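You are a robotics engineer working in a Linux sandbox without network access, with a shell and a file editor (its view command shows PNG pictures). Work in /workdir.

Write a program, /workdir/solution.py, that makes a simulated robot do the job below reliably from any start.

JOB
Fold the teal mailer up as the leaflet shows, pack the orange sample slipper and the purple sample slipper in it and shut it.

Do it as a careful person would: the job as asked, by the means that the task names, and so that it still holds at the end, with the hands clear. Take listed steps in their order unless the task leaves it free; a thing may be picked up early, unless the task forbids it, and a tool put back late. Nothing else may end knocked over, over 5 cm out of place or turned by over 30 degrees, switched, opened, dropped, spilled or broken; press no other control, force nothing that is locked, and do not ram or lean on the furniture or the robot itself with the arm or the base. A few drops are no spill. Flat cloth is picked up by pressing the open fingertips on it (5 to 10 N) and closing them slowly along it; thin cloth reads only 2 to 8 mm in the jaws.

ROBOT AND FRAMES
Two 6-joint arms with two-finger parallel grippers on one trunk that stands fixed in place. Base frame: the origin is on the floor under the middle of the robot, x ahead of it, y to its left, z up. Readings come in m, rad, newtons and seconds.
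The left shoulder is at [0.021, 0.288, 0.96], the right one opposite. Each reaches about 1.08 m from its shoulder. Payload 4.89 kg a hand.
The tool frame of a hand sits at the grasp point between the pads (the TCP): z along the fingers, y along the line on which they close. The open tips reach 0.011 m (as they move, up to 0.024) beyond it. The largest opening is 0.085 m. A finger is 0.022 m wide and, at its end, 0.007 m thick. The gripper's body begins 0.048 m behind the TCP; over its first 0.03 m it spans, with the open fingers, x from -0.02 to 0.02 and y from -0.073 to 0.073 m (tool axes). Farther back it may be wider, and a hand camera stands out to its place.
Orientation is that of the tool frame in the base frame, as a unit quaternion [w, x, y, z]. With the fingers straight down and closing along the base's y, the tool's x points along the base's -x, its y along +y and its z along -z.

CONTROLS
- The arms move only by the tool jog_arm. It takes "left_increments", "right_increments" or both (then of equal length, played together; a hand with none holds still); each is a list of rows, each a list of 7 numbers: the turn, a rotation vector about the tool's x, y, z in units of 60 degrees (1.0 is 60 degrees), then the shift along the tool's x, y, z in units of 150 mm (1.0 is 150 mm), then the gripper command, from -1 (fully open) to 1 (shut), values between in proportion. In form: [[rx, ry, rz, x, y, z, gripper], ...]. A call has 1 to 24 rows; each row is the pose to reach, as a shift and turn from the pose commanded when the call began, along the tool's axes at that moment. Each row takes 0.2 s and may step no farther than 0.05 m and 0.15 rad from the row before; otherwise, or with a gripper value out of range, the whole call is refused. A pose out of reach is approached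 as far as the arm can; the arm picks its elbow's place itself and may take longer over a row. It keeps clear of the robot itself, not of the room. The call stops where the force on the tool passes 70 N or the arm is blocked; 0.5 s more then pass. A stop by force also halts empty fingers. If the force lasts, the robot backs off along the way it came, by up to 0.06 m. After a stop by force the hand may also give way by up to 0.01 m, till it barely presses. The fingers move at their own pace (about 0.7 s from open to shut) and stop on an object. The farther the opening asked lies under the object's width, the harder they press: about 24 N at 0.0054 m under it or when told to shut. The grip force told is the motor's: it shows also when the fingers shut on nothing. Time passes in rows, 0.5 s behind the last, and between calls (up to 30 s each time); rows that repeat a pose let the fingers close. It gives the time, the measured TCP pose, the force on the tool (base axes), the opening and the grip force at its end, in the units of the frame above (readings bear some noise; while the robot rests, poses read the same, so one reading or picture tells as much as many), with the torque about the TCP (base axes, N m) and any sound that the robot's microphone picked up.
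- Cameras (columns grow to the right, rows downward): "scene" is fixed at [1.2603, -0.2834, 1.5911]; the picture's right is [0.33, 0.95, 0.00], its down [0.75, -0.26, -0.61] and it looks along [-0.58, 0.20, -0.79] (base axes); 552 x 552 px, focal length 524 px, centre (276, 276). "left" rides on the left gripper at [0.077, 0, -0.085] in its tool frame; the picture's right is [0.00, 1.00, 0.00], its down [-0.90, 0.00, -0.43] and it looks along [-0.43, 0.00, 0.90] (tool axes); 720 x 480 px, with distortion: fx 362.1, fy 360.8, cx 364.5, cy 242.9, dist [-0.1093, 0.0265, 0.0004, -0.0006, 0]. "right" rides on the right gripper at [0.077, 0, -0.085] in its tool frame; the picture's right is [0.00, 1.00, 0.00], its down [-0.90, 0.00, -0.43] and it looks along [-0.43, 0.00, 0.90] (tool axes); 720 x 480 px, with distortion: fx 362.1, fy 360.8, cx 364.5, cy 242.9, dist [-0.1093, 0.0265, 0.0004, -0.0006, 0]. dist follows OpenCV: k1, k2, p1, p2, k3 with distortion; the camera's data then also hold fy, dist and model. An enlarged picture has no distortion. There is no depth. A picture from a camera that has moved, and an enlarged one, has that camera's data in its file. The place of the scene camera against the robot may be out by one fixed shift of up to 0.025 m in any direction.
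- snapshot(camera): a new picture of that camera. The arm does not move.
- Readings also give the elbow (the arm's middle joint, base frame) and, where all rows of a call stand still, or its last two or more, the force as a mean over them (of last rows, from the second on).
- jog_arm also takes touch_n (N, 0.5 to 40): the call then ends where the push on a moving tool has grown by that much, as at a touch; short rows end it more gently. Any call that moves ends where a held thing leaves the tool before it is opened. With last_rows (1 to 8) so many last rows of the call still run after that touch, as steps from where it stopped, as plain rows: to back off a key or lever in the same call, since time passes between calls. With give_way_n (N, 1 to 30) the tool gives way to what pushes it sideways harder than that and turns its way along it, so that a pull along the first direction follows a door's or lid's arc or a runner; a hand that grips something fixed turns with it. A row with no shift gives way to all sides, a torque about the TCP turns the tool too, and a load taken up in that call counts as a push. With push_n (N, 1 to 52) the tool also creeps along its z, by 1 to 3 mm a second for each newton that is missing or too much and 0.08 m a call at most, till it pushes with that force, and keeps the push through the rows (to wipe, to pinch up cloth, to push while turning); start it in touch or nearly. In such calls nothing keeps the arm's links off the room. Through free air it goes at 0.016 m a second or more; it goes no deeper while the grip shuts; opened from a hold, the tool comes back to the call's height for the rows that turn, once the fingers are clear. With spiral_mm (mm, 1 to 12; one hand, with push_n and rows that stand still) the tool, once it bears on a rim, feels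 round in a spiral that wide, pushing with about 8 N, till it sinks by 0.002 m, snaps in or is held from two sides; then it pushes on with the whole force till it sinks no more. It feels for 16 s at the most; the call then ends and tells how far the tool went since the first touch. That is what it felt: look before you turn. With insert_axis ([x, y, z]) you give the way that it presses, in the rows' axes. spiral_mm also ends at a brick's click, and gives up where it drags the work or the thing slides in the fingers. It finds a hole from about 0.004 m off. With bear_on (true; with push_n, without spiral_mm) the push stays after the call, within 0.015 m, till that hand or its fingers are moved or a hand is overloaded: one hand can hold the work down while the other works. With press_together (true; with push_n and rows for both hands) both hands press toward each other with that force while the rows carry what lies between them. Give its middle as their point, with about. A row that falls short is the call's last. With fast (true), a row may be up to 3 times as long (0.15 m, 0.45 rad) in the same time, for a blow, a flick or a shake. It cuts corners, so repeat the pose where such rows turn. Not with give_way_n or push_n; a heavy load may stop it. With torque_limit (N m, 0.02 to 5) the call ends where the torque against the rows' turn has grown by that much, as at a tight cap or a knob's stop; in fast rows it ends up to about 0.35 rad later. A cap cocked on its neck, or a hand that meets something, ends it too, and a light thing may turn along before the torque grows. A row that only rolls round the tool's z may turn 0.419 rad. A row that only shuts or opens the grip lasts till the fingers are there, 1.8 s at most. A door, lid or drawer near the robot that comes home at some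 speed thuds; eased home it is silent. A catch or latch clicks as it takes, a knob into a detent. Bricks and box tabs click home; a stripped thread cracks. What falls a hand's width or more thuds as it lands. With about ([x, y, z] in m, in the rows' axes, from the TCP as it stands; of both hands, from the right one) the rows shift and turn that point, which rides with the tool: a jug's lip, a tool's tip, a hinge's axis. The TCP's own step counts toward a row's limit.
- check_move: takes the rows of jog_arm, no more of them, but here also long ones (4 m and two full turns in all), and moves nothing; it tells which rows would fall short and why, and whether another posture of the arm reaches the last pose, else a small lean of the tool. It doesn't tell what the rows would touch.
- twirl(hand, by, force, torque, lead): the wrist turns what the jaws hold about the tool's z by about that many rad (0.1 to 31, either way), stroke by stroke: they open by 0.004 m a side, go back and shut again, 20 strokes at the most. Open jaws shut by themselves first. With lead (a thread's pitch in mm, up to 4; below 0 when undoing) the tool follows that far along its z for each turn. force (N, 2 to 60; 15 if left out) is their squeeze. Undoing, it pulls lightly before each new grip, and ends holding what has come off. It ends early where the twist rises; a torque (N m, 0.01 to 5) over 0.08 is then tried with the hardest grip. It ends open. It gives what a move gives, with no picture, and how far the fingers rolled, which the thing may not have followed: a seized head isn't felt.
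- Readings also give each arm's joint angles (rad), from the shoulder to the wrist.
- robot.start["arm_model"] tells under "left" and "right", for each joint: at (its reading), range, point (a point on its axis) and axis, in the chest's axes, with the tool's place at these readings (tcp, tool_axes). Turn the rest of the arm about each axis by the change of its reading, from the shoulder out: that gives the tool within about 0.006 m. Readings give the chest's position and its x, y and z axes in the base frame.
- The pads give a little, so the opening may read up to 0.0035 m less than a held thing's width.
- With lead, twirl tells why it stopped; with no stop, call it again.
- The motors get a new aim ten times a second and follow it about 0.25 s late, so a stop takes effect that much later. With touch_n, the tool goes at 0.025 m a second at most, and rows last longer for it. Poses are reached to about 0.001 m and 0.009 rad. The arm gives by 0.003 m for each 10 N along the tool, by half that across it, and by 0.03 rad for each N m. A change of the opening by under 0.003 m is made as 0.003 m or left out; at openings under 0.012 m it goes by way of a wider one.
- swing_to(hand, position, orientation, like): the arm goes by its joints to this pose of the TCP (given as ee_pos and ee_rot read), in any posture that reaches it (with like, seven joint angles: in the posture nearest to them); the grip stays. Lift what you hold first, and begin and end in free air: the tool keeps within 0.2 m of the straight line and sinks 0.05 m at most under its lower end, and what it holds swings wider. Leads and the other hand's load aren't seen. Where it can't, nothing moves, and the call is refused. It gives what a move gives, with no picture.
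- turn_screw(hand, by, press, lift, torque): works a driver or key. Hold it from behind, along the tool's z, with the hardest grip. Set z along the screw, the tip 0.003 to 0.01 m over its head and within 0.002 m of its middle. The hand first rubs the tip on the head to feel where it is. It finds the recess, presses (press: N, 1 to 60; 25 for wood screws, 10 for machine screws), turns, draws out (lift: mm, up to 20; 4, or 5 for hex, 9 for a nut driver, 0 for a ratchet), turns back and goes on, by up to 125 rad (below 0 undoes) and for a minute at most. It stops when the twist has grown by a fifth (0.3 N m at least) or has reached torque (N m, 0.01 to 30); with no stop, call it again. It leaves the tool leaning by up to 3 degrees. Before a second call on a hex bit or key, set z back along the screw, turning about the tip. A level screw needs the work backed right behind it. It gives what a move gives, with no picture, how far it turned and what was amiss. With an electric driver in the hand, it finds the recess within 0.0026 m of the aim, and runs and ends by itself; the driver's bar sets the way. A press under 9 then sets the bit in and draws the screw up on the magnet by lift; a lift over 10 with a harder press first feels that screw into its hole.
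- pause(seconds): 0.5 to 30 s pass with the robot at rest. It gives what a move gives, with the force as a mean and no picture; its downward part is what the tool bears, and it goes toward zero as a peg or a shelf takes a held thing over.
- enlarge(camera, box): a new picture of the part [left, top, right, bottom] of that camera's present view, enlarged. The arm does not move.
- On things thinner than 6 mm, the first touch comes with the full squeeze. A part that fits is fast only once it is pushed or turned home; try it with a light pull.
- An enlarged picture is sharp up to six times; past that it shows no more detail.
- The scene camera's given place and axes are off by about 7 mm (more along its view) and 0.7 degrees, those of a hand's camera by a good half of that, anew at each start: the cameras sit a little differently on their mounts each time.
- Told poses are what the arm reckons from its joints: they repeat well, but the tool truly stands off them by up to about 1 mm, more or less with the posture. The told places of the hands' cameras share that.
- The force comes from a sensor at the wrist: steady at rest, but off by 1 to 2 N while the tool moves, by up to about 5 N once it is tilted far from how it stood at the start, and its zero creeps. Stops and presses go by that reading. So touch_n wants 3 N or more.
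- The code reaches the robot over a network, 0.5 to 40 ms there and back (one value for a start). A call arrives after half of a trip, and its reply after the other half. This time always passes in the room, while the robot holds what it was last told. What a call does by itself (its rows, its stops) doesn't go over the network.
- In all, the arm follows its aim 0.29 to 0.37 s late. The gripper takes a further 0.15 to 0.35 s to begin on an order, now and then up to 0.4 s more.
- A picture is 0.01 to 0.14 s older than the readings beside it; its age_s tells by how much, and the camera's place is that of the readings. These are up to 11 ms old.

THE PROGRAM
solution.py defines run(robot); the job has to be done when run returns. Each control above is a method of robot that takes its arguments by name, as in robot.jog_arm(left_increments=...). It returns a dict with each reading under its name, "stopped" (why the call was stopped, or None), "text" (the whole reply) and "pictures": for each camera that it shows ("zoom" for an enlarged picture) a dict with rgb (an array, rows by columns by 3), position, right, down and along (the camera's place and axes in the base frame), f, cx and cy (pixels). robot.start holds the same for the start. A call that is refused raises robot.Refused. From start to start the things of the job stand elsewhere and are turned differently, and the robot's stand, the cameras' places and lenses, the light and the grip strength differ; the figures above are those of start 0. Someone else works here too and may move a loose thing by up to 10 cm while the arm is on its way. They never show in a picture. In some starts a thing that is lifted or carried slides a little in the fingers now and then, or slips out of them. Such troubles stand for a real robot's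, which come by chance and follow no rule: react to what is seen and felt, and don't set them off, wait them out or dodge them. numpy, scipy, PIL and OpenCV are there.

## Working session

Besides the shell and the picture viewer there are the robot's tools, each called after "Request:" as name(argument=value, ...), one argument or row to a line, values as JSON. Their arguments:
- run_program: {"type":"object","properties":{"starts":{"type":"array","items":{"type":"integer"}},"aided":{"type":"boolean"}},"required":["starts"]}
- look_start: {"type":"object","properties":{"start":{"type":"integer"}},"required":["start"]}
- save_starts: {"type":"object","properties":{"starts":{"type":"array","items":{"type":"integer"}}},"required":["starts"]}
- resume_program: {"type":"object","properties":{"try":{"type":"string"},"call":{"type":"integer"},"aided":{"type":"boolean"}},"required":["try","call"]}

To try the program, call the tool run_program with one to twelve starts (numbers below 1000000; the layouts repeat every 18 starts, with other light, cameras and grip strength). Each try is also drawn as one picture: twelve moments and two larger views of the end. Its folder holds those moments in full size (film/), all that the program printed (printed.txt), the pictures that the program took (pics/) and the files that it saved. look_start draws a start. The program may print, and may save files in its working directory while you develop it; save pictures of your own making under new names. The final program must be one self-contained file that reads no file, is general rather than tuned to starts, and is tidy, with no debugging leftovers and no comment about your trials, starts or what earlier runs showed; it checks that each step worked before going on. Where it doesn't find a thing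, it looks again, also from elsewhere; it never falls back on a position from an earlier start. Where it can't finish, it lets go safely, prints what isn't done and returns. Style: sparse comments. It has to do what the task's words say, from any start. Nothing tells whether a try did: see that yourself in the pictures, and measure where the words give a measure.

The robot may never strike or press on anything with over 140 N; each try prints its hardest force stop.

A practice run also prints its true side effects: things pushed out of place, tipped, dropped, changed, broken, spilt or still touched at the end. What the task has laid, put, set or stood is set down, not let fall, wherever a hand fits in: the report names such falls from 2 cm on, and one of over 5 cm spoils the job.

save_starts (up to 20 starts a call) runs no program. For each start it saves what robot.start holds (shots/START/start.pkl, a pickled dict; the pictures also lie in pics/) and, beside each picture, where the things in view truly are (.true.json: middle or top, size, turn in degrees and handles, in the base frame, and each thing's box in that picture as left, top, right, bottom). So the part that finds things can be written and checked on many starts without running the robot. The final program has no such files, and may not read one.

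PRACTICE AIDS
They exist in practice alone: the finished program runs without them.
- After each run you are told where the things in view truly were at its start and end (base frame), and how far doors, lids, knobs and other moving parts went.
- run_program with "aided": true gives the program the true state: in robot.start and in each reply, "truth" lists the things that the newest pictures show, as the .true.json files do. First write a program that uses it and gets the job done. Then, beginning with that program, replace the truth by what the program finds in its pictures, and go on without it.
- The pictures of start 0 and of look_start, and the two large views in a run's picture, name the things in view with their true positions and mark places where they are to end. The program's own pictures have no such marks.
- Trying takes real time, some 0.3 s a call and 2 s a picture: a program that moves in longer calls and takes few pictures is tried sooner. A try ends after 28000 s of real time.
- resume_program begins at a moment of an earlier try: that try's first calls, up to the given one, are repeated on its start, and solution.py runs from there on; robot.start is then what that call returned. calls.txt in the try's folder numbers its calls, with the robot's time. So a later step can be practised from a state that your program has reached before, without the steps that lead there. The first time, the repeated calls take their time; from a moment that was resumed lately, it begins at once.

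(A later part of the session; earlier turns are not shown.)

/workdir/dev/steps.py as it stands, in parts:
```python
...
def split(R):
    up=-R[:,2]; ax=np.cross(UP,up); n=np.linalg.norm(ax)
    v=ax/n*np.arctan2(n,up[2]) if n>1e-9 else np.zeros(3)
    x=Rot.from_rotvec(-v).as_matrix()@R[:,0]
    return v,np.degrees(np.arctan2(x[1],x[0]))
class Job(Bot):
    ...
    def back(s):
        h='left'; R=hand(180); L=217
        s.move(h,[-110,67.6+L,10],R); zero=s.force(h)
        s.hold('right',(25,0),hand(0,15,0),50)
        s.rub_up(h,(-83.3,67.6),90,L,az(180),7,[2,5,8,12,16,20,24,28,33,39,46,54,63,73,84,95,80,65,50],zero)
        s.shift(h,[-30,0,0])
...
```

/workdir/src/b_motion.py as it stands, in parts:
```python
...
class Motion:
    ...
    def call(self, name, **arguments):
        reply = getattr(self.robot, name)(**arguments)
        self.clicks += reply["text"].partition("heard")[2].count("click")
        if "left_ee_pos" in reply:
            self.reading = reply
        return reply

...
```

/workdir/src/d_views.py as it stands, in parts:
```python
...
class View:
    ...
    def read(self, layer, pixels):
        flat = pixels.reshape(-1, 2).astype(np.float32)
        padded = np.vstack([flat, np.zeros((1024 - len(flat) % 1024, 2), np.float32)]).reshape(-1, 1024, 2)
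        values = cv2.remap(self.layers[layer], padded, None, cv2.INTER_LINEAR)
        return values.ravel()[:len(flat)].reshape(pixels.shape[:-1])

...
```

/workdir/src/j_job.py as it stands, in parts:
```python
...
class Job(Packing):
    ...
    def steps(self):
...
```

Request:
run_program(
  starts=[114,119,122,125,126,127,128,129],
  aided=true,
)

```text
start 114: the program ran to its end; ended at 1027 s after 540 calls; force stops 0; side effects: none; picture: runs/070_start114/film.png
truly, at the start (base frame, m): teal mailer middle [0.746, -0.161, 0.741], turned -43.0 degrees; orange sample slipper middle [0.459, 0.104, 0.761], turned -86.0 degrees; teal mailer inside top [0.749, -0.158, 0.743], turned -43.0 degrees; purple sample slipper middle [1.091, -0.156, 0.761], turned 99.0 degrees; teal mailer front wall middle [0.679, -0.234, 0.741], turned to 0.0 degrees (shut 90.0, open 0.0); teal mailer left front ear middle [0.585, -0.147, 0.741], turned to -0.0 degrees (shut 90.0, open 0.0); teal mailer left outer wall middle [0.648, -0.071, 0.741], turned to 0.0 degrees (shut 90.0, open 0.0); teal mailer right front ear middle [0.773, -0.32, 0.741], turned to -0.0 degrees (shut 90.0, open 0.0); teal mailer left wall top middle [0.622, -0.046, 0.741], turned to 0.0 degrees (shut 90.0, open 0.0); teal mailer left inner wall middle [0.596, -0.022, 0.741], turned to 0.0 degrees (shut 90.0, open 0.0); teal mailer left back ear middle [0.719, -0.002, 0.741], turned to 0.0 degrees (shut 90.0, open 0.0); teal mailer left lid wing middle [0.798, 0.063, 0.741], turned to 0.0 degrees (shut 90.0, open 0.0); teal mailer right outer wall middle [0.844, -0.251, 0.741], turned to 0.0 degrees (shut 90.0, open 0.0); teal mailer right wall top middle [0.871, -0.276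, 0.741], turned to 0.0 degrees (shut 90.0, open 0.0); teal mailer back wall middle [0.814, -0.087, 0.741], turned to -0.0 degrees (shut 90.0, open 0.0); teal mailer right inner wall middle [0.897, -0.3, 0.741], turned to 0.0 degrees (shut 90.0, open 0.0)
truly, at the end (base frame, m): teal mailer middle [0.523, 0.018, 0.741], turned -90.0 degrees; teal mailer left wall top middle [0.523, 0.116, 0.807], turned to 85.5 degrees (shut 90.0, open 0.0); teal mailer right wall top middle [0.524, -0.079, 0.807], turned to 87.5 degrees (shut 90.0, open 0.0); teal mailer right front ear middle [0.487, -0.08, 0.773], turned to 89.6 degrees (shut 90.0, open 0.0); teal mailer left lid wing middle [0.523, 0.107, 0.78], turned to 91.0 degrees (shut 90.0, open 0.0); teal mailer right lid wing middle [0.524, -0.071, 0.78], turned to 90.9 degrees (shut 90.0, open 0.0); teal mailer left outer wall middle [0.523, 0.119, 0.774], turned to 89.6 degrees (shut 90.0, open 0.0); teal mailer left inner wall middle [0.523, 0.112, 0.775], turned to 93.9 degrees (shut 90.0, open 0.0); teal mailer right outer wall middle [0.524, -0.083, 0.774], turned to 89.6 degrees (shut 90.0, open 0.0); teal mailer right inner wall middle [0.524, -0.076, 0.775], turned to 91.9 degrees (shut 90.0, open 0.0); teal mailer lid middle [0.524, 0.018, 0.804], turned to 91.1 degrees (shut 90.0, open 0.0); teal mailer front wall middle [0.456, 0.018, 0.774], turned to 89.3 degrees (shut 90.0, open 0.0); teal mailer tuck flap middle [0.459, 0.018, 0.773], turned to 88.5 degrees (shut 90.0, open 0.0); teal mailer back wall middle [0.59, 0.019, 0.774], turned to 91.0 degrees (shut 90.0, open 0.0)
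truly, parts that move: teal mailer front wall turns from 90 (shut) to 0 (open) degrees: 0 at the start, 0 to 162.3 on the way, 89.3 at the end; teal mailer left front ear turns from 90 (shut) to 0 (open) degrees: -0 at the start, -78.8 to 167.9 on the way, 89.6 at the end; teal mailer left outer wall turns from 90 (shut) to 0 (open) degrees: 0 at the start, -0.1 to 90.4 on the way, 89.6 at the end; teal mailer right front ear turns from 90 (shut) to 0 (open) degrees: -0 at the start, -78.9 to 167.7 on the way, 89.6 at the end; teal mailer left wall top turns from 90 (shut) to 0 (open) degrees: 0 at the start, 0 to 99.4 on the way, 85.5 at the end; teal mailer left inner wall turns from 90 (shut) to 0 (open) degrees: 0 at the start, 0 to 108.8 on the way, 93.9 at the end; teal mailer left back ear turns from 90 (shut) to 0 (open) degrees: 0 at the start, -67.7 to 168.3 on the way, 89.6 at the end; teal mailer left lid wing turns from 90 (shut) to 0 (open) degrees: 0 at the start, 0 to 172 on the way, 91 at the end
done

start 119: the program ran to its end; ended at 750 s after 425 calls; force stops 0; side effects: none; picture: runs/070_start119/film.png
truly, at the start (base frame, m): teal mailer middle [0.716, -0.053, 0.741], turned 5.0 degrees; orange sample slipper middle [0.396, 0.114, 0.761], turned -58.0 degrees; teal mailer inside top [0.716, -0.05, 0.743], turned 5.0 degrees; purple sample slipper middle [0.952, 0.162, 0.761], turned -20.0 degrees; mailer leaflet middle [0.709, 0.435, 0.873], turned 4.0 degrees; teal mailer tuck flap middle [0.691, 0.239, 0.741], turned to -0.0 degrees (shut 90.0, open 0.0); teal mailer front wall middle [0.725, -0.153, 0.741], turned to 0.0 degrees (shut 90.0, open 0.0); teal mailer left front ear middle [0.598, -0.163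, 0.741], turned to -0.0 degrees (shut 90.0, open 0.0); teal mailer right front ear middle [0.852, -0.141, 0.741], turned to -0.0 degrees (shut 90.0, open 0.0); teal mailer left lid wing middle [0.585, 0.136, 0.741], turned to 0.0 degrees (shut 90.0, open 0.0); teal mailer lid middle [0.699, 0.144, 0.741], turned to -0.0 degrees (shut 90.0, open 0.0); teal mailer right lid wing middle [0.812, 0.156, 0.741], turned to 0.0 degrees (shut 90.0, open 0.0); teal mailer left outer wall middle [0.583, -0.065, 0.741], turned to 0.0 degrees (shut 90.0, open 0.0); teal mailer right outer wall middle [0.849, -0.042, 0.741], turned to 0.0 degrees (shut 90.0, open 0.0); teal mailer left wall top middle [0.548, -0.068, 0.741], turned to 0.0 degrees (shut 90.0, open 0.0); teal mailer back wall middle [0.708, 0.046, 0.741], turned to -0.0 degrees (shut 90.0, open 0.0)
truly, at the end (base frame, m): teal mailer middle [0.494, -0.043, 0.741], turned -100.0 degrees; teal mailer right wall top middle [0.477, -0.139, 0.807], turned to 89.8 degrees (shut 90.0, open 0.0); teal mailer left wall top middle [0.511, 0.053, 0.807], turned to 86.6 degrees (shut 90.0, open 0.0); teal mailer right lid wing middle [0.478, -0.131, 0.78], turned to 90.7 degrees (shut 90.0, open 0.0); teal mailer right outer wall middle [0.476, -0.143, 0.774], turned to 89.6 degrees (shut 90.0, open 0.0); teal mailer left lid wing middle [0.509, 0.045, 0.78], turned to 90.2 degrees (shut 90.0, open 0.0); teal mailer right inner wall middle [0.478, -0.136, 0.774], turned to 89.5 degrees (shut 90.0, open 0.0); teal mailer left outer wall middle [0.511, 0.056, 0.774], turned to 89.6 degrees (shut 90.0, open 0.0); teal mailer left inner wall middle [0.51, 0.049, 0.775], turned to 92.8 degrees (shut 90.0, open 0.0); teal mailer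 lid middle [0.494, -0.043, 0.804], turned to 91.2 degrees (shut 90.0, open 0.0); teal mailer right back ear middle [0.513, -0.145, 0.772], turned to 89.6 degrees (shut 90.0, open 0.0); teal mailer front wall middle [0.427, -0.031, 0.774], turned to 89.3 degrees (shut 90.0, open 0.0); teal mailer tuck flap middle [0.43, -0.032, 0.773], turned to 88.4 degrees (shut 90.0, open 0.0); teal mailer back wall middle [0.56, -0.055, 0.774], turned to 90.8 degrees (shut 90.0, open 0.0)
truly, parts that move: teal mailer tuck flap turns from 90 (shut) to 0 (open) degrees: -0 at the start, -0 to 106.7 on the way, 88.4 at the end; teal mailer front wall turns from 90 (shut) to 0 (open) degrees: 0 at the start, 0 to 162.1 on the way, 89.3 at the end; teal mailer left front ear turns from 90 (shut) to 0 (open) degrees: -0 at the start, -78.9 to 169.4 on the way, 89.6 at the end; teal mailer right front ear turns from 90 (shut) to 0 (open) degrees: -0 at the start, -78.9 to 169.6 on the way, 89.6 at the end; teal mailer left lid wing turns from 90 (shut) to 0 (open) degrees: 0 at the start, 0 to 171 on the way, 90.2 at the end; teal mailer lid turns from 90 (shut) to 0 (open) degrees: -0 at the start, -12.1 to 91.2 on the way, 91.2 at the end; teal mailer right lid wing turns from 90 (shut) to 0 (open) degrees: 0 at the start, 0 to 172 on the way, 90.7 at the end; teal mailer left outer wall turns from 90 (shut) to 0 (open) degrees: 0 at the start, -0.1 to 90.4 on the way, 89.6 at the end
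done

start 122: the program ran to its end; ended at 756 s after 440 calls; force stops 0; side effects: none; picture: runs/070_start122/film.png
truly, at the start (base frame, m): teal mailer middle [0.732, 0.121, 0.741], turned 14.0 degrees; orange sample slipper middle [0.388, 0.255, 0.761], turned 83.0 degrees; teal mailer inside top [0.731, 0.125, 0.743], turned 14.0 degrees; purple sample slipper middle [1.028, 0.281, 0.761], turned -6.0 degrees; teal mailer left front ear middle [0.632, -0.006, 0.741], turned to -0.0 degrees (shut 90.0, open 0.0); teal mailer left inner wall middle [0.534, 0.071, 0.741], turned to 0.0 degrees (shut 90.0, open 0.0); teal mailer left wall top middle [0.568, 0.08, 0.741], turned to 0.0 degrees (shut 90.0, open 0.0); teal mailer left outer wall middle [0.603, 0.089, 0.741], turned to 0.0 degrees (shut 90.0, open 0.0); mailer leaflet middle [0.715, 0.627, 0.873], turned 3.0 degrees; teal mailer front wall middle [0.756, 0.024, 0.741], turned to 0.0 degrees (shut 90.0, open 0.0); teal mailer tuck flap middle [0.662, 0.405, 0.741], turned to -0.0 degrees (shut 90.0, open 0.0); teal mailer left lid wing middle [0.574, 0.287, 0.741], turned to 0.0 degrees (shut 90.0, open 0.0); teal mailer left back ear middle [0.585, 0.186, 0.741], turned to 0.0 degrees (shut 90.0, open 0.0); teal mailer lid middle [0.685, 0.313, 0.741], turned to -0.0 degrees (shut 90.0, open 0.0); teal mailer back wall middle [0.708, 0.218, 0.741], turned to -0.0 degrees (shut 90.0, open 0.0); teal mailer right lid wing middle [0.795, 0.342, 0.741], turned to 0.0 degrees (shut 90.0, open 0.0)
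truly, at the end (base frame, m): teal mailer middle [0.478, 0.094, 0.741], turned -89.0 degrees; teal mailer right wall top middle [0.479, -0.004, 0.807], turned to 84.6 degrees (shut 90.0, open 0.0); teal mailer left wall top middle [0.477, 0.192, 0.807], turned to 86.6 degrees (shut 90.0, open 0.0); teal mailer right lid wing middle [0.479, 0.004, 0.78], turned to 89.1 degrees (shut 90.0, open 0.0); teal mailer left lid wing middle [0.477, 0.184, 0.78], turned to 89.9 degrees (shut 90.0, open 0.0); teal mailer right outer wall middle [0.48, -0.007, 0.774], turned to 89.6 degrees (shut 90.0, open 0.0); teal mailer right inner wall middle [0.479, 0.0, 0.775], turned to 94.7 degrees (shut 90.0, open 0.0); teal mailer left outer wall middle [0.477, 0.195, 0.774], turned to 89.6 degrees (shut 90.0, open 0.0); teal mailer left inner wall middle [0.477, 0.188, 0.775], turned to 92.7 degrees (shut 90.0, open 0.0); teal mailer lid middle [0.479, 0.094, 0.804], turned to 91.1 degrees (shut 90.0, open 0.0); teal mailer front wall middle [0.41, 0.093, 0.774], turned to 89.3 degrees (shut 90.0, open 0.0); teal mailer tuck flap middle [0.413, 0.093, 0.773], turned to 88.5 degrees (shut 90.0, open 0.0); teal mailer back wall middle [0.545, 0.095, 0.774], turned to 90.9 degrees (shut 90.0, open 0.0)
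truly, parts that move: teal mailer left front ear turns from 90 (shut) to 0 (open) degrees: -0 at the start, -78.9 to 169.5 on the way, 89.6 at the end; teal mailer left inner wall turns from 90 (shut) to 0 (open) degrees: 0 at the start, 0 to 108.1 on the way, 92.7 at the end; teal mailer left wall top turns from 90 (shut) to 0 (open) degrees: 0 at the start, 0 to 99.1 on the way, 86.6 at the end; teal mailer left outer wall turns from 90 (shut) to 0 (open) degrees: 0 at the start, -0.1 to 90.4 on the way, 89.6 at the end; teal mailer front wall turns from 90 (shut) to 0 (open) degrees: 0 at the start, 0 to 161.9 on the way, 89.3 at the end; teal mailer tuck flap turns from 90 (shut) to 0 (open) degrees: -0 at the start, -0 to 105.9 on the way, 88.5 at the end; teal mailer left lid wing turns from 90 (shut) to 0 (open) degrees: 0 at the start, 0 to 171.4 on the way, 89.9 at the end; teal mailer left back ear turns from 90 (shut) to 0 (open) degrees: 0 at the start, -56.9 to 164.7 on the way, 89.6 at the end
packing the slippers: the slipper has been moved
done

start 125: the program ran to its end; ended at 837 s after 471 calls; force stops 0; side effects: none; picture: runs/070_start125/film.png
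truly, at the start (base frame, m): teal mailer middle [0.802, -0.006, 0.741], turned 41.0 degrees; orange sample slipper middle [0.399, -0.01, 0.761], turned -145.0 degrees; teal mailer inside top [0.799, -0.003, 0.743], turned 41.0 degrees; purple sample slipper middle [1.039, -0.03, 0.761], turned -7.0 degrees; teal mailer tuck flap middle [0.61, 0.216, 0.741], turned to -0.0 degrees (shut 90.0, open 0.0); teal mailer left inner wall middle [0.647, -0.14, 0.741], turned to 0.0 degrees (shut 90.0, open 0.0); mailer leaflet middle [0.719, 0.472, 0.873], turned 1.0 degrees; teal mailer left wall top middle [0.673, -0.117, 0.741], turned to 0.0 degrees (shut 90.0, open 0.0); teal mailer left front ear middle [0.769, -0.164, 0.741], turned to -0.0 degrees (shut 90.0, open 0.0); teal mailer lid middle [0.672, 0.144, 0.741], turned to 0.0 degrees (shut 90.0, open 0.0); teal mailer left outer wall middle [0.701, -0.093, 0.741], turned to 0.0 degrees (shut 90.0, open 0.0); teal mailer right lid wing middle [0.757, 0.22, 0.741], turned to 0.0 degrees (shut 90.0, open 0.0); teal mailer left lid wing middle [0.585, 0.071, 0.741], turned to 0.0 degrees (shut 90.0, open 0.0); teal mailer left back ear middle [0.64, -0.015, 0.741], turned to 0.0 degrees (shut 90.0, open 0.0); teal mailer back wall middle [0.736, 0.07, 0.741], turned to -0.0 degrees (shut 90.0, open 0.0); teal mailer right back ear middle [0.834, 0.152, 0.741], turned to 0.0 degrees (shut 90.0, open 0.0)
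truly, at the end (base frame, m): teal mailer middle [0.477, 0.002, 0.741], turned -88.0 degrees; teal mailer left wall top middle [0.474, 0.1, 0.807], turned to 87.9 degrees (shut 90.0, open 0.0); teal mailer right wall top middle [0.479, -0.095, 0.807], turned to 88.2 degrees (shut 90.0, open 0.0); teal mailer right lid wing middle [0.479, -0.087, 0.78], turned to 90.5 degrees (shut 90.0, open 0.0); teal mailer left lid wing middle [0.474, 0.091, 0.78], turned to 91.2 degrees (shut 90.0, open 0.0); teal mailer left outer wall middle [0.474, 0.103, 0.774], turned to 89.6 degrees (shut 90.0, open 0.0); teal mailer right outer wall middle [0.479, -0.099, 0.774], turned to 89.6 degrees (shut 90.0, open 0.0); teal mailer left inner wall middle [0.474, 0.096, 0.775], turned to 91.5 degrees (shut 90.0, open 0.0); teal mailer right inner wall middle [0.479, -0.092, 0.775], turned to 91.2 degrees (shut 90.0, open 0.0); teal mailer lid middle [0.477, 0.002, 0.804], turned to 91.2 degrees (shut 90.0, open 0.0); teal mailer right back ear middle [0.516, -0.094, 0.772], turned to 89.6 degrees (shut 90.0, open 0.0); teal mailer front wall middle [0.409, 0.0, 0.774], turned to 89.3 degrees (shut 90.0, open 0.0); teal mailer tuck flap middle [0.412, 0.001, 0.773], turned to 88.4 degrees (shut 90.0, open 0.0); teal mailer back wall middle [0.544, 0.004, 0.774], turned to 90.8 degrees (shut 90.0, open 0.0)
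truly, parts that move: teal mailer tuck flap turns from 90 (shut) to 0 (open) degrees: -0 at the start, -0 to 109.7 on the way, 88.4 at the end; teal mailer left inner wall turns from 90 (shut) to 0 (open) degrees: 0 at the start, 0 to 109.5 on the way, 91.5 at the end; teal mailer left wall top turns from 90 (shut) to 0 (open) degrees: 0 at the start, 0 to 99.1 on the way, 87.9 at the end; teal mailer left front ear turns from 90 (shut) to 0 (open) degrees: -0 at the start, -78.9 to 169.6 on the way, 89.6 at the end; teal mailer lid turns from 90 (shut) to 0 (open) degrees: 0 at the start, -11.6 to 91.2 on the way, 91.2 at the end; teal mailer left outer wall turns from 90 (shut) to 0 (open) degrees: 0 at the start, -0.1 to 90.4 on the way, 89.6 at the end; teal mailer right lid wing turns from 90 (shut) to 0 (open) degrees: 0 at the start, 0 to 172 on the way, 90.5 at the end; teal mailer left lid wing turns from 90 (shut) to 0 (open) degrees: 0 at the start, 0 to 172 on the way, 91.2 at the end
packing the slippers: the slipper has been moved
done

start 126: the program ran to its end; ended at 789 s after 448 calls; force stops 0; side effects: none; picture: runs/070_start126/film.png
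truly, at the start (base frame, m): teal mailer middle [0.65, -0.1, 0.741], turned -15.0 degrees; orange sample slipper middle [0.401, 0.082, 0.761], turned -14.0 degrees; teal mailer inside top [0.651, -0.096, 0.743], turned -15.0 degrees; purple sample slipper middle [1.005, -0.209, 0.761], turned -27.0 degrees; teal mailer left lid wing middle [0.592, 0.123, 0.741], turned to 0.0 degrees (shut 90.0, open 0.0); teal mailer left back ear middle [0.552, 0.029, 0.741], turned to 0.0 degrees (shut 90.0, open 0.0); teal mailer lid middle [0.701, 0.092, 0.741], turned to -0.0 degrees (shut 90.0, open 0.0); mailer leaflet middle [0.7, 0.367, 0.873], turned -6.0 degrees; teal mailer tuck flap middle [0.726, 0.184, 0.741], turned to -0.0 degrees (shut 90.0, open 0.0); teal mailer back wall middle [0.676, -0.003, 0.741], turned to -0.0 degrees (shut 90.0, open 0.0); teal mailer left outer wall middle [0.521, -0.065, 0.741], turned to 0.0 degrees (shut 90.0, open 0.0); teal mailer left wall top middle [0.486, -0.056, 0.741], turned to 0.0 degrees (shut 90.0, open 0.0); teal mailer left inner wall middle [0.452, -0.047, 0.741], turned to 0.0 degrees (shut 90.0, open 0.0); teal mailer right lid wing middle [0.812, 0.064, 0.741], turned to 0.0 degrees (shut 90.0, open 0.0); teal mailer front wall middle [0.624, -0.196, 0.741], turned to 0.0 degrees (shut 90.0, open 0.0); teal mailer left front ear middle [0.501, -0.162, 0.741], turned to -0.0 degrees (shut 90.0, open 0.0)
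truly, at the end (base frame, m): teal mailer middle [0.474, -0.085, 0.741], turned -98.0 degrees; teal mailer right wall top middle [0.46, -0.182, 0.807], turned to 88.6 degrees (shut 90.0, open 0.0); teal mailer left wall top middle [0.489, 0.011, 0.807], turned to 83.8 degrees (shut 90.0, open 0.0); teal mailer right lid wing middle [0.461, -0.174, 0.78], turned to 89.1 degrees (shut 90.0, open 0.0); teal mailer left lid wing middle [0.487, 0.003, 0.78], turned to 90.4 degrees (shut 90.0, open 0.0); teal mailer right outer wall middle [0.46, -0.185, 0.774], turned to 89.6 degrees (shut 90.0, open 0.0); teal mailer right inner wall middle [0.461, -0.178, 0.775], turned to 90.8 degrees (shut 90.0, open 0.0); teal mailer left outer wall middle [0.489, 0.015, 0.774], turned to 89.6 degrees (shut 90.0, open 0.0); teal mailer left inner wall middle [0.488, 0.008, 0.775], turned to 95.6 degrees (shut 90.0, open 0.0); teal mailer lid middle [0.475, -0.085, 0.804], turned to 91.0 degrees (shut 90.0, open 0.0); teal mailer right back ear middle [0.496, -0.187, 0.772], turned to 89.6 degrees (shut 90.0, open 0.0); teal mailer front wall middle [0.407, -0.075, 0.774], turned to 89.3 degrees (shut 90.0, open 0.0); teal mailer tuck flap middle [0.41, -0.076, 0.773], turned to 88.6 degrees (shut 90.0, open 0.0); teal mailer back wall middle [0.541, -0.095, 0.774], turned to 91.0 degrees (shut 90.0, open 0.0)
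truly, parts that move: teal mailer left lid wing turns from 90 (shut) to 0 (open) degrees: 0 at the start, 0 to 172 on the way, 90.4 at the end; teal mailer left back ear turns from 90 (shut) to 0 (open) degrees: 0 at the start, -71 to 167.1 on the way, 89.6 at the end; teal mailer lid turns from 90 (shut) to 0 (open) degrees: -0 at the start, -11.5 to 91 on the way, 91 at the end; teal mailer tuck flap turns from 90 (shut) to 0 (open) degrees: -0 at the start, -0 to 107.6 on the way, 88.6 at the end; teal mailer back wall turns from 90 (shut) to 0 (open) degrees: -0 at the start, -0 to 161.6 on the way, 91 at the end; teal mailer left outer wall turns from 90 (shut) to 0 (open) degrees: 0 at the start, -0.1 to 90.4 on the way, 89.6 at the end; teal mailer left wall top turns from 90 (shut) to 0 (open) degrees: 0 at the start, 0 to 99.4 on the way, 83.8 at the end; teal mailer left inner wall turns from 90 (shut) to 0 (open) degrees: 0 at the start, 0 to 110.7 on the way, 95.6 at the end
done

start 127: the program ran to its end; ended at 917 s after 497 calls; force stops 0; side effects: none; picture: runs/070_start127/film.png
truly, at the start (base frame, m): teal mailer middle [0.662, -0.501, 0.741], turned -53.0 degrees; orange sample slipper middle [0.421, -0.221, 0.761], turned 97.0 degrees; teal mailer inside top [0.666, -0.498, 0.743], turned -53.0 degrees; purple sample slipper middle [0.932, -0.678, 0.761], turned 154.0 degrees; teal mailer left front ear middle [0.506, -0.459, 0.741], turned to -0.0 degrees (shut 90.0, open 0.0); teal mailer front wall middle [0.583, -0.561, 0.741], turned to 0.0 degrees (shut 90.0, open 0.0); teal mailer left outer wall middle [0.582, -0.394, 0.741], turned to 0.0 degrees (shut 90.0, open 0.0); teal mailer left wall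 top middle [0.56, -0.366, 0.741], turned to 0.0 degrees (shut 90.0, open 0.0); teal mailer right front ear middle [0.661, -0.662, 0.741], turned to -0.0 degrees (shut 90.0, open 0.0); teal mailer left inner wall middle [0.539, -0.338, 0.741], turned to 0.0 degrees (shut 90.0, open 0.0); mailer leaflet middle [0.909, -0.122, 0.873], turned -47.0 degrees; teal mailer right outer wall middle [0.743, -0.607, 0.741], turned to 0.0 degrees (shut 90.0, open 0.0)
truly, at the end (base frame, m): teal mailer middle [0.498, -0.195, 0.741], turned -79.0 degrees; teal mailer left wall top middle [0.479, -0.099, 0.807], turned to 84.8 degrees (shut 90.0, open 0.0); teal mailer right wall top middle [0.516, -0.291, 0.807], turned to 88.3 degrees (shut 90.0, open 0.0); teal mailer left lid wing middle [0.481, -0.107, 0.78], turned to 90.9 degrees (shut 90.0, open 0.0); teal mailer left outer wall middle [0.479, -0.096, 0.774], turned to 89.6 degrees (shut 90.0, open 0.0); teal mailer left inner wall middle [0.48, -0.103, 0.775], turned to 94.5 degrees (shut 90.0, open 0.0); teal mailer left front ear middle [0.443, -0.106, 0.773], turned to 89.6 degrees (shut 90.0, open 0.0); teal mailer right lid wing middle [0.514, -0.282, 0.78], turned to 91.2 degrees (shut 90.0, open 0.0); teal mailer lid middle [0.498, -0.195, 0.804], turned to 91.3 degrees (shut 90.0, open 0.0); teal mailer right outer wall middle [0.516, -0.294, 0.774], turned to 89.6 degrees (shut 90.0, open 0.0); teal mailer right inner wall middle [0.515, -0.287, 0.775], turned to 91.1 degrees (shut 90.0, open 0.0); teal mailer front wall middle [0.431, -0.207, 0.774], turned to 89.3 degrees (shut 90.0, open 0.0); teal mailer tuck flap middle [0.434, -0.207, 0.773], turned to 88.3 degrees (shut 90.0, open 0.0); teal mailer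 back wall middle [0.563, -0.182, 0.774], turned to 90.8 degrees (shut 90.0, open 0.0)
truly, parts that move: teal mailer left front ear turns from 90 (shut) to 0 (open) degrees: -0 at the start, -78.9 to 169 on the way, 89.6 at the end; teal mailer front wall turns from 90 (shut) to 0 (open) degrees: 0 at the start, 0 to 162.3 on the way, 89.3 at the end; teal mailer left outer wall turns from 90 (shut) to 0 (open) degrees: 0 at the start, -0.1 to 90.4 on the way, 89.6 at the end; teal mailer left wall top turns from 90 (shut) to 0 (open) degrees: 0 at the start, 0 to 98.2 on the way, 84.8 at the end; teal mailer right front ear turns from 90 (shut) to 0 (open) degrees: -0 at the start, -78.9 to 168.6 on the way, 89.6 at the end; teal mailer left inner wall turns from 90 (shut) to 0 (open) degrees: 0 at the start, 0 to 110.6 on the way, 94.5 at the end; teal mailer right outer wall turns from 90 (shut) to 0 (open) degrees: 0 at the start, 0 to 90.4 on the way, 89.6 at the end; teal mailer left back ear turns from 90 (shut) to 0 (open) degrees: 0 at the start, -71.8 to 166.2 on the way, 89.6 at the end
folding the front wall: the slipper has been moved
done

start 128: the program ran to its end; ended at 785 s after 460 calls; force stops 0; side effects: none; picture: runs/070_start128/film.png
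truly, at the start (base frame, m): teal mailer middle [0.733, 0.081, 0.741], turned 28.0 degrees; orange sample slipper middle [0.35, 0.03, 0.761], turned 21.0 degrees; teal mailer inside top [0.731, 0.084, 0.743], turned 28.0 degrees; purple sample slipper middle [1.052, 0.111, 0.761], turned 29.0 degrees; mailer leaflet middle [0.745, 0.487, 0.873], turned -5.0 degrees; teal mailer lid middle [0.64, 0.256, 0.741], turned to -0.0 degrees (shut 90.0, open 0.0); teal mailer tuck flap middle [0.595, 0.339, 0.741], turned to -0.0 degrees (shut 90.0, open 0.0); teal mailer right lid wing middle [0.74, 0.311, 0.741], turned to 0.0 degrees (shut 90.0, open 0.0); teal mailer left inner wall middle [0.553, -0.016, 0.741], turned to 0.0 degrees (shut 90.0, open 0.0); teal mailer left wall top middle [0.584, 0.001, 0.741], turned to 0.0 degrees (shut 90.0, open 0.0); teal mailer back wall middle [0.686, 0.169, 0.741], turned to -0.0 degrees (shut 90.0, open 0.0); teal mailer left front ear middle [0.667, -0.067, 0.741], turned to -0.0 degrees (shut 90.0, open 0.0); teal mailer left lid wing middle [0.539, 0.204, 0.741], turned to 0.0 degrees (shut 90.0, open 0.0); teal mailer left outer wall middle [0.615, 0.018, 0.741], turned to 0.0 degrees (shut 90.0, open 0.0); teal mailer right back ear middle [0.8, 0.228, 0.741], turned to 0.0 degrees (shut 90.0, open 0.0); teal mailer left back ear middle [0.574, 0.108, 0.741], turned to 0.0 degrees (shut 90.0, open 0.0)
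truly, at the end (base frame, m): teal mailer middle [0.497, 0.01, 0.741], turned -89.0 degrees; teal mailer right wall top middle [0.499, -0.088, 0.807], turned to 88.3 degrees (shut 90.0, open 0.0); teal mailer left wall top middle [0.495, 0.108, 0.807], turned to 86.4 degrees (shut 90.0, open 0.0); teal mailer right lid wing middle [0.498, -0.079, 0.78], turned to 90.9 degrees (shut 90.0, open 0.0); teal mailer left lid wing middle [0.495, 0.099, 0.78], turned to 90.8 degrees (shut 90.0, open 0.0); teal mailer right outer wall middle [0.499, -0.091, 0.774], turned to 89.6 degrees (shut 90.0, open 0.0); teal mailer right inner wall middle [0.498, -0.084, 0.775], turned to 91.1 degrees (shut 90.0, open 0.0); teal mailer left outer wall middle [0.495, 0.111, 0.774], turned to 89.6 degrees (shut 90.0, open 0.0); teal mailer left inner wall middle [0.495, 0.104, 0.775], turned to 93.0 degrees (shut 90.0, open 0.0); teal mailer lid middle [0.497, 0.01, 0.804], turned to 91.2 degrees (shut 90.0, open 0.0); teal mailer right back ear middle [0.535, -0.087, 0.772], turned to 89.6 degrees (shut 90.0, open 0.0); teal mailer front wall middle [0.429, 0.009, 0.774], turned to 89.3 degrees (shut 90.0, open 0.0); teal mailer tuck flap middle [0.432, 0.009, 0.773], turned to 88.4 degrees (shut 90.0, open 0.0); teal mailer back wall middle [0.564, 0.011, 0.774], turned to 90.8 degrees (shut 90.0, open 0.0)
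truly, parts that move: teal mailer lid turns from 90 (shut) to 0 (open) degrees: -0 at the start, -11.1 to 91.2 on the way, 91.2 at the end; teal mailer tuck flap turns from 90 (shut) to 0 (open) degrees: -0 at the start, -0 to 107.3 on the way, 88.4 at the end; teal mailer right lid wing turns from 90 (shut) to 0 (open) degrees: 0 at the start, 0 to 171.7 on the way, 90.9 at the end; teal mailer left inner wall turns from 90 (shut) to 0 (open) degrees: 0 at the start, -0.6 to 110.3 on the way, 93 at the end; teal mailer left wall top turns from 90 (shut) to 0 (open) degrees: 0 at the start, 0 to 99.3 on the way, 86.4 at the end; teal mailer back wall turns from 90 (shut) to 0 (open) degrees: -0 at the start, -0 to 161.3 on the way, 90.8 at the end; teal mailer left front ear turns from 90 (shut) to 0 (open) degrees: -0 at the start, -78.9 to 170.5 on the way, 89.6 at the end; teal mailer left lid wing turns from 90 (shut) to 0 (open) degrees: 0 at the start, 0 to 172 on the way, 90.8 at the end
done

start 129: the program ran to its end; ended at 877 s after 500 calls; force stops 0; side effects: none; picture: runs/070_start129/film.png
truly, at the start (base frame, m): teal mailer middle [0.785, 0.005, 0.741], turned 67.0 degrees; orange sample slipper middle [0.351, -0.039, 0.761], turned -25.0 degrees; teal mailer inside top [0.782, 0.006, 0.743], turned 67.0 degrees; purple sample slipper middle [1.021, 0.041, 0.761], turned -147.0 degrees; teal mailer right lid wing middle [0.644, 0.187, 0.741], turned to 0.0 degrees (shut 90.0, open 0.0); teal mailer left inner wall middle [0.707, -0.184, 0.741], turned to -0.0 degrees (shut 90.0, open 0.0); teal mailer tuck flap middle [0.514, 0.117, 0.741], turned to -0.0 degrees (shut 90.0, open 0.0); mailer leaflet middle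 [0.714, 0.454, 0.873], turned 2.0 degrees; teal mailer lid middle [0.602, 0.081, 0.741], turned to 0.0 degrees (shut 90.0, open 0.0); teal mailer left wall top middle [0.72, -0.152, 0.741], turned to -0.0 degrees (shut 90.0, open 0.0); teal mailer right back ear middle [0.743, 0.161, 0.741], turned to 0.0 degrees (shut 90.0, open 0.0); teal mailer left outer wall middle [0.734, -0.119, 0.741], turned to -0.0 degrees (shut 90.0, open 0.0); teal mailer left back ear middle [0.645, -0.075, 0.741], turned to 0.0 degrees (shut 90.0, open 0.0); teal mailer back wall middle [0.693, 0.043, 0.741], turned to -0.0 degrees (shut 90.0, open 0.0); teal mailer left front ear middle [0.827, -0.151, 0.741], turned to -0.0 degrees (shut 90.0, open 0.0); teal mailer left lid wing middle [0.557, -0.024, 0.741], turned to 0.0 degrees (shut 90.0, open 0.0)
truly, at the end (base frame, m): teal mailer middle [0.503, -0.033, 0.741], turned -99.0 degrees; teal mailer right wall top middle [0.488, -0.13, 0.807], turned to 85.4 degrees (shut 90.0, open 0.0); teal mailer left wall top middle [0.518, 0.063, 0.807], turned to 84.5 degrees (shut 90.0, open 0.0); teal mailer right lid wing middle [0.489, -0.121, 0.78], turned to 90.6 degrees (shut 90.0, open 0.0); teal mailer right outer wall middle [0.487, -0.133, 0.774], turned to 89.6 degrees (shut 90.0, open 0.0); teal mailer right inner wall middle [0.488, -0.126, 0.775], turned to 93.9 degrees (shut 90.0, open 0.0); teal mailer left lid wing middle [0.517, 0.055, 0.78], turned to 91.1 degrees (shut 90.0, open 0.0); teal mailer left outer wall middle [0.519, 0.067, 0.774], turned to 89.6 degrees (shut 90.0, open 0.0); teal mailer left inner wall middle [0.518, 0.06, 0.775], turned to 94.8 degrees (shut 90.0, open 0.0); teal mailer lid middle [0.503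, -0.033, 0.804], turned to 91.1 degrees (shut 90.0, open 0.0); teal mailer right back ear middle [0.524, -0.135, 0.772], turned to 89.6 degrees (shut 90.0, open 0.0); teal mailer front wall middle [0.436, -0.023, 0.774], turned to 89.3 degrees (shut 90.0, open 0.0); teal mailer tuck flap middle [0.439, -0.023, 0.773], turned to 88.5 degrees (shut 90.0, open 0.0); teal mailer back wall middle [0.569, -0.044, 0.774], turned to 90.9 degrees (shut 90.0, open 0.0)
truly, parts that move: teal mailer right lid wing turns from 90 (shut) to 0 (open) degrees: 0 at the start, 0 to 172 on the way, 90.6 at the end; teal mailer left inner wall turns from 90 (shut) to 0 (open) degrees: -0 at the start, -0 to 109.1 on the way, 94.8 at the end; teal mailer tuck flap turns from 90 (shut) to 0 (open) degrees: -0 at the start, -0 to 116.7 on the way, 88.5 at the end; teal mailer lid turns from 90 (shut) to 0 (open) degrees: 0 at the start, -11.9 to 91.1 on the way, 91.1 at the end; teal mailer left wall top turns from 90 (shut) to 0 (open) degrees: -0 at the start, -0 to 98.7 on the way, 84.5 at the end; teal mailer right back ear turns from 90 (shut) to 0 (open) degrees: 0 at the start, -72.2 to 165.3 on the way, 89.6 at the end; teal mailer left outer wall turns from 90 (shut) to 0 (open) degrees: -0 at the start, -0.1 to 90.4 on the way, 89.6 at the end; teal mailer left back ear turns from 90 (shut) to 0 (open) degrees: 0 at the start, -72.2 to 164.6 on the way, 89.6 at the end
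packing the slippers: a move was stopped (stopped in row 20 (left hand): the held thing left the tool; the commanded pose is now the measured one)
packing the slippers: a move was stopped (stopped in row 20 (left hand): the held thing left the tool; the commanded pose is now the measured one)
done
```

```bash
cd /workdir
cp -r src dev/src_070; cat > dev/st.py <<'EOF'
import sys,glob,re,itertools
for f in sorted(glob.glob(f'/workdir/runs/{int(sys.argv[1]):03d}_*/log.txt')):
    L=open(f).read().split('\n'); steps=[]
    for l in L:
        if l.startswith('STEP'): steps.append([re.sub('STEP |folding |the | at call.*| wall','',l),[]])
        elif steps: steps[-1][1].append(l)
    def vals(ls,k): return [int(m) for l in ls for m in re.findall(rf' {k}=(-?\d+)',l)] or [0]
    o=[]
    for n,ls in steps:
        if n=='back': o.append(f"back(B{max(vals(ls,'B'))}>{vals(ls,'B')[-1]} L{max(vals(ls,'Lid'))} F{vals(ls,'F')[-1]})")
        elif n.startswith('standing'): o.append(f"stand(F{vals(ls,'F')[-1]} B{vals(ls,'B')[-1]})")
        elif n.endswith('side'): o.append(f"side(F{vals(ls,'F')[-1]} B{vals(ls,'B')[-1]})")
        elif n.endswith('wing'): o.append(f"wing({vals(ls,n[0]+'W')[-1]})")
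        elif n.startswith('shut'): o.append(f"shut(T{max(vals(ls,'Tk'))})")
        elif n[:4] not in('find','feel'): o.append(n.split()[-1][:4] if 'ears' in n else n[:4])
    print(f.split('/')[-2][9:],*[k+(f'x{n}' if n>1 else '') for k,g in itertools.groupby(o) for n in [len(list(g))]])
EOF
python3 dev/st.py 70; cat /tmp/mc/[2-7]_*.txt | cut -c1-4 | sort | uniq -c; grep -l "FAIL\|TROUBLE\|Trace" /tmp/mc/*.txt | while read f; do uniq -c $f | cut -c1-230; done
```

```text
114 fronx3 turn back(B77>30 L12 F90) back(B161>92 L8 F83) earsx2 stand(F90 B89) side(F90 B88)x2 side(F90 B89) packx3 wing(91)x2 shut(T109)
119 fronx2 turn back(B77>30 L11 F90) back(B162>92 L8 F83) earsx2 stand(F90 B89) side(F89 B89)x2 packx2 wing(90) wing(91) shut(T107)
122 fronx2 turn back(B77>30 L12 F90) back(B158>91 L8 F83) earsx2 stand(F91 B89) side(F91 B88) side(F91 B89) packx3 wing(90) wing(89) shut(T106)
125 fronx3 turn back(B76>30 L12 F90) back(B162>93 L8 F83) earsx2 stand(F89 B89) side(F89 B89) side(F90 B89) packx4 wing(91)x2 shut(T110)
126 fronx2 turn back(B77>30 L11 F90) back(B162>92 L8 F83) earsx2 stand(F89 B89) side(F89 B89)x2 packx3 wing(91) wing(89) shut(T108)
127 fronx5 turn back(B77>30 L11 F90) back(B162>92 L8 F83) earsx3 stand(F88 B89) side(F88 B89) side(F89 B89) packx3 wing(91)x2 shut(T108)
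128 fron turn back(B77>30 L11 F90) back(B161>92 L8 F83) earsx2 stand(F89 B89) side(F88 B89) side(F88 B88) side(F89 B89) packx3 wing(91)x2 shut(T107)
129 fronx3 turn back(B77>30 L11 F90) back(B162>93 L8 F83) earsx2 stand(F89 B89) side(F89 B89)x2 packx5 wing(91)x2 shut(T117)
      5 FAIL
      9 fold
      9 look
     17 ok 2
     17 ok 3
     16 ok 4
     18 ok 5
     17 ok 6
     17 ok 7
     15 pack
      3 looking: no free way for the left hand
      1 FAIL 2 1 ['folding the front wall'] or(31,9)>702,93^20 TROUBLE TROUBLE TROUBLE cpu 7 
      3 looking: no free way for the left hand
      1 FAIL 3 1 ['folding the front wall'] or(31,13)>710,75^20 TROUBLE TROUBLE TROUBLE cpu 6 
     15 packing the slippers: the purple slipper cannot be reached
      1 FAIL 4 5 ['packing the slippers'] ol(31,8)>356,9^20 Cl>502,12,-90 ol(31,22)>533,2^20 TROUBLE TROUBLE TROUBLE TROUBLE TROUBLE TROUBLE TROUBLE TROUBLE TROUBLE TROUBLE TROUBLE TROUBLE TROUBLE TROUBLE TROUBLE cpu 310 
      3 looking: no free way for the left hand
      1 FAIL 6 1 ['folding the front wall'] or(31,13)>702,59^20 TROUBLE TROUBLE TROUBLE cpu 6 
      9 folding the front wall: the orange slipper cannot be set aside
      1 FAIL 7 8 ['folding the front wall'] TROUBLE TROUBLE TROUBLE TROUBLE TROUBLE TROUBLE TROUBLE TROUBLE TROUBLE or(31,8)>735,-602^20 cpu 30 
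```

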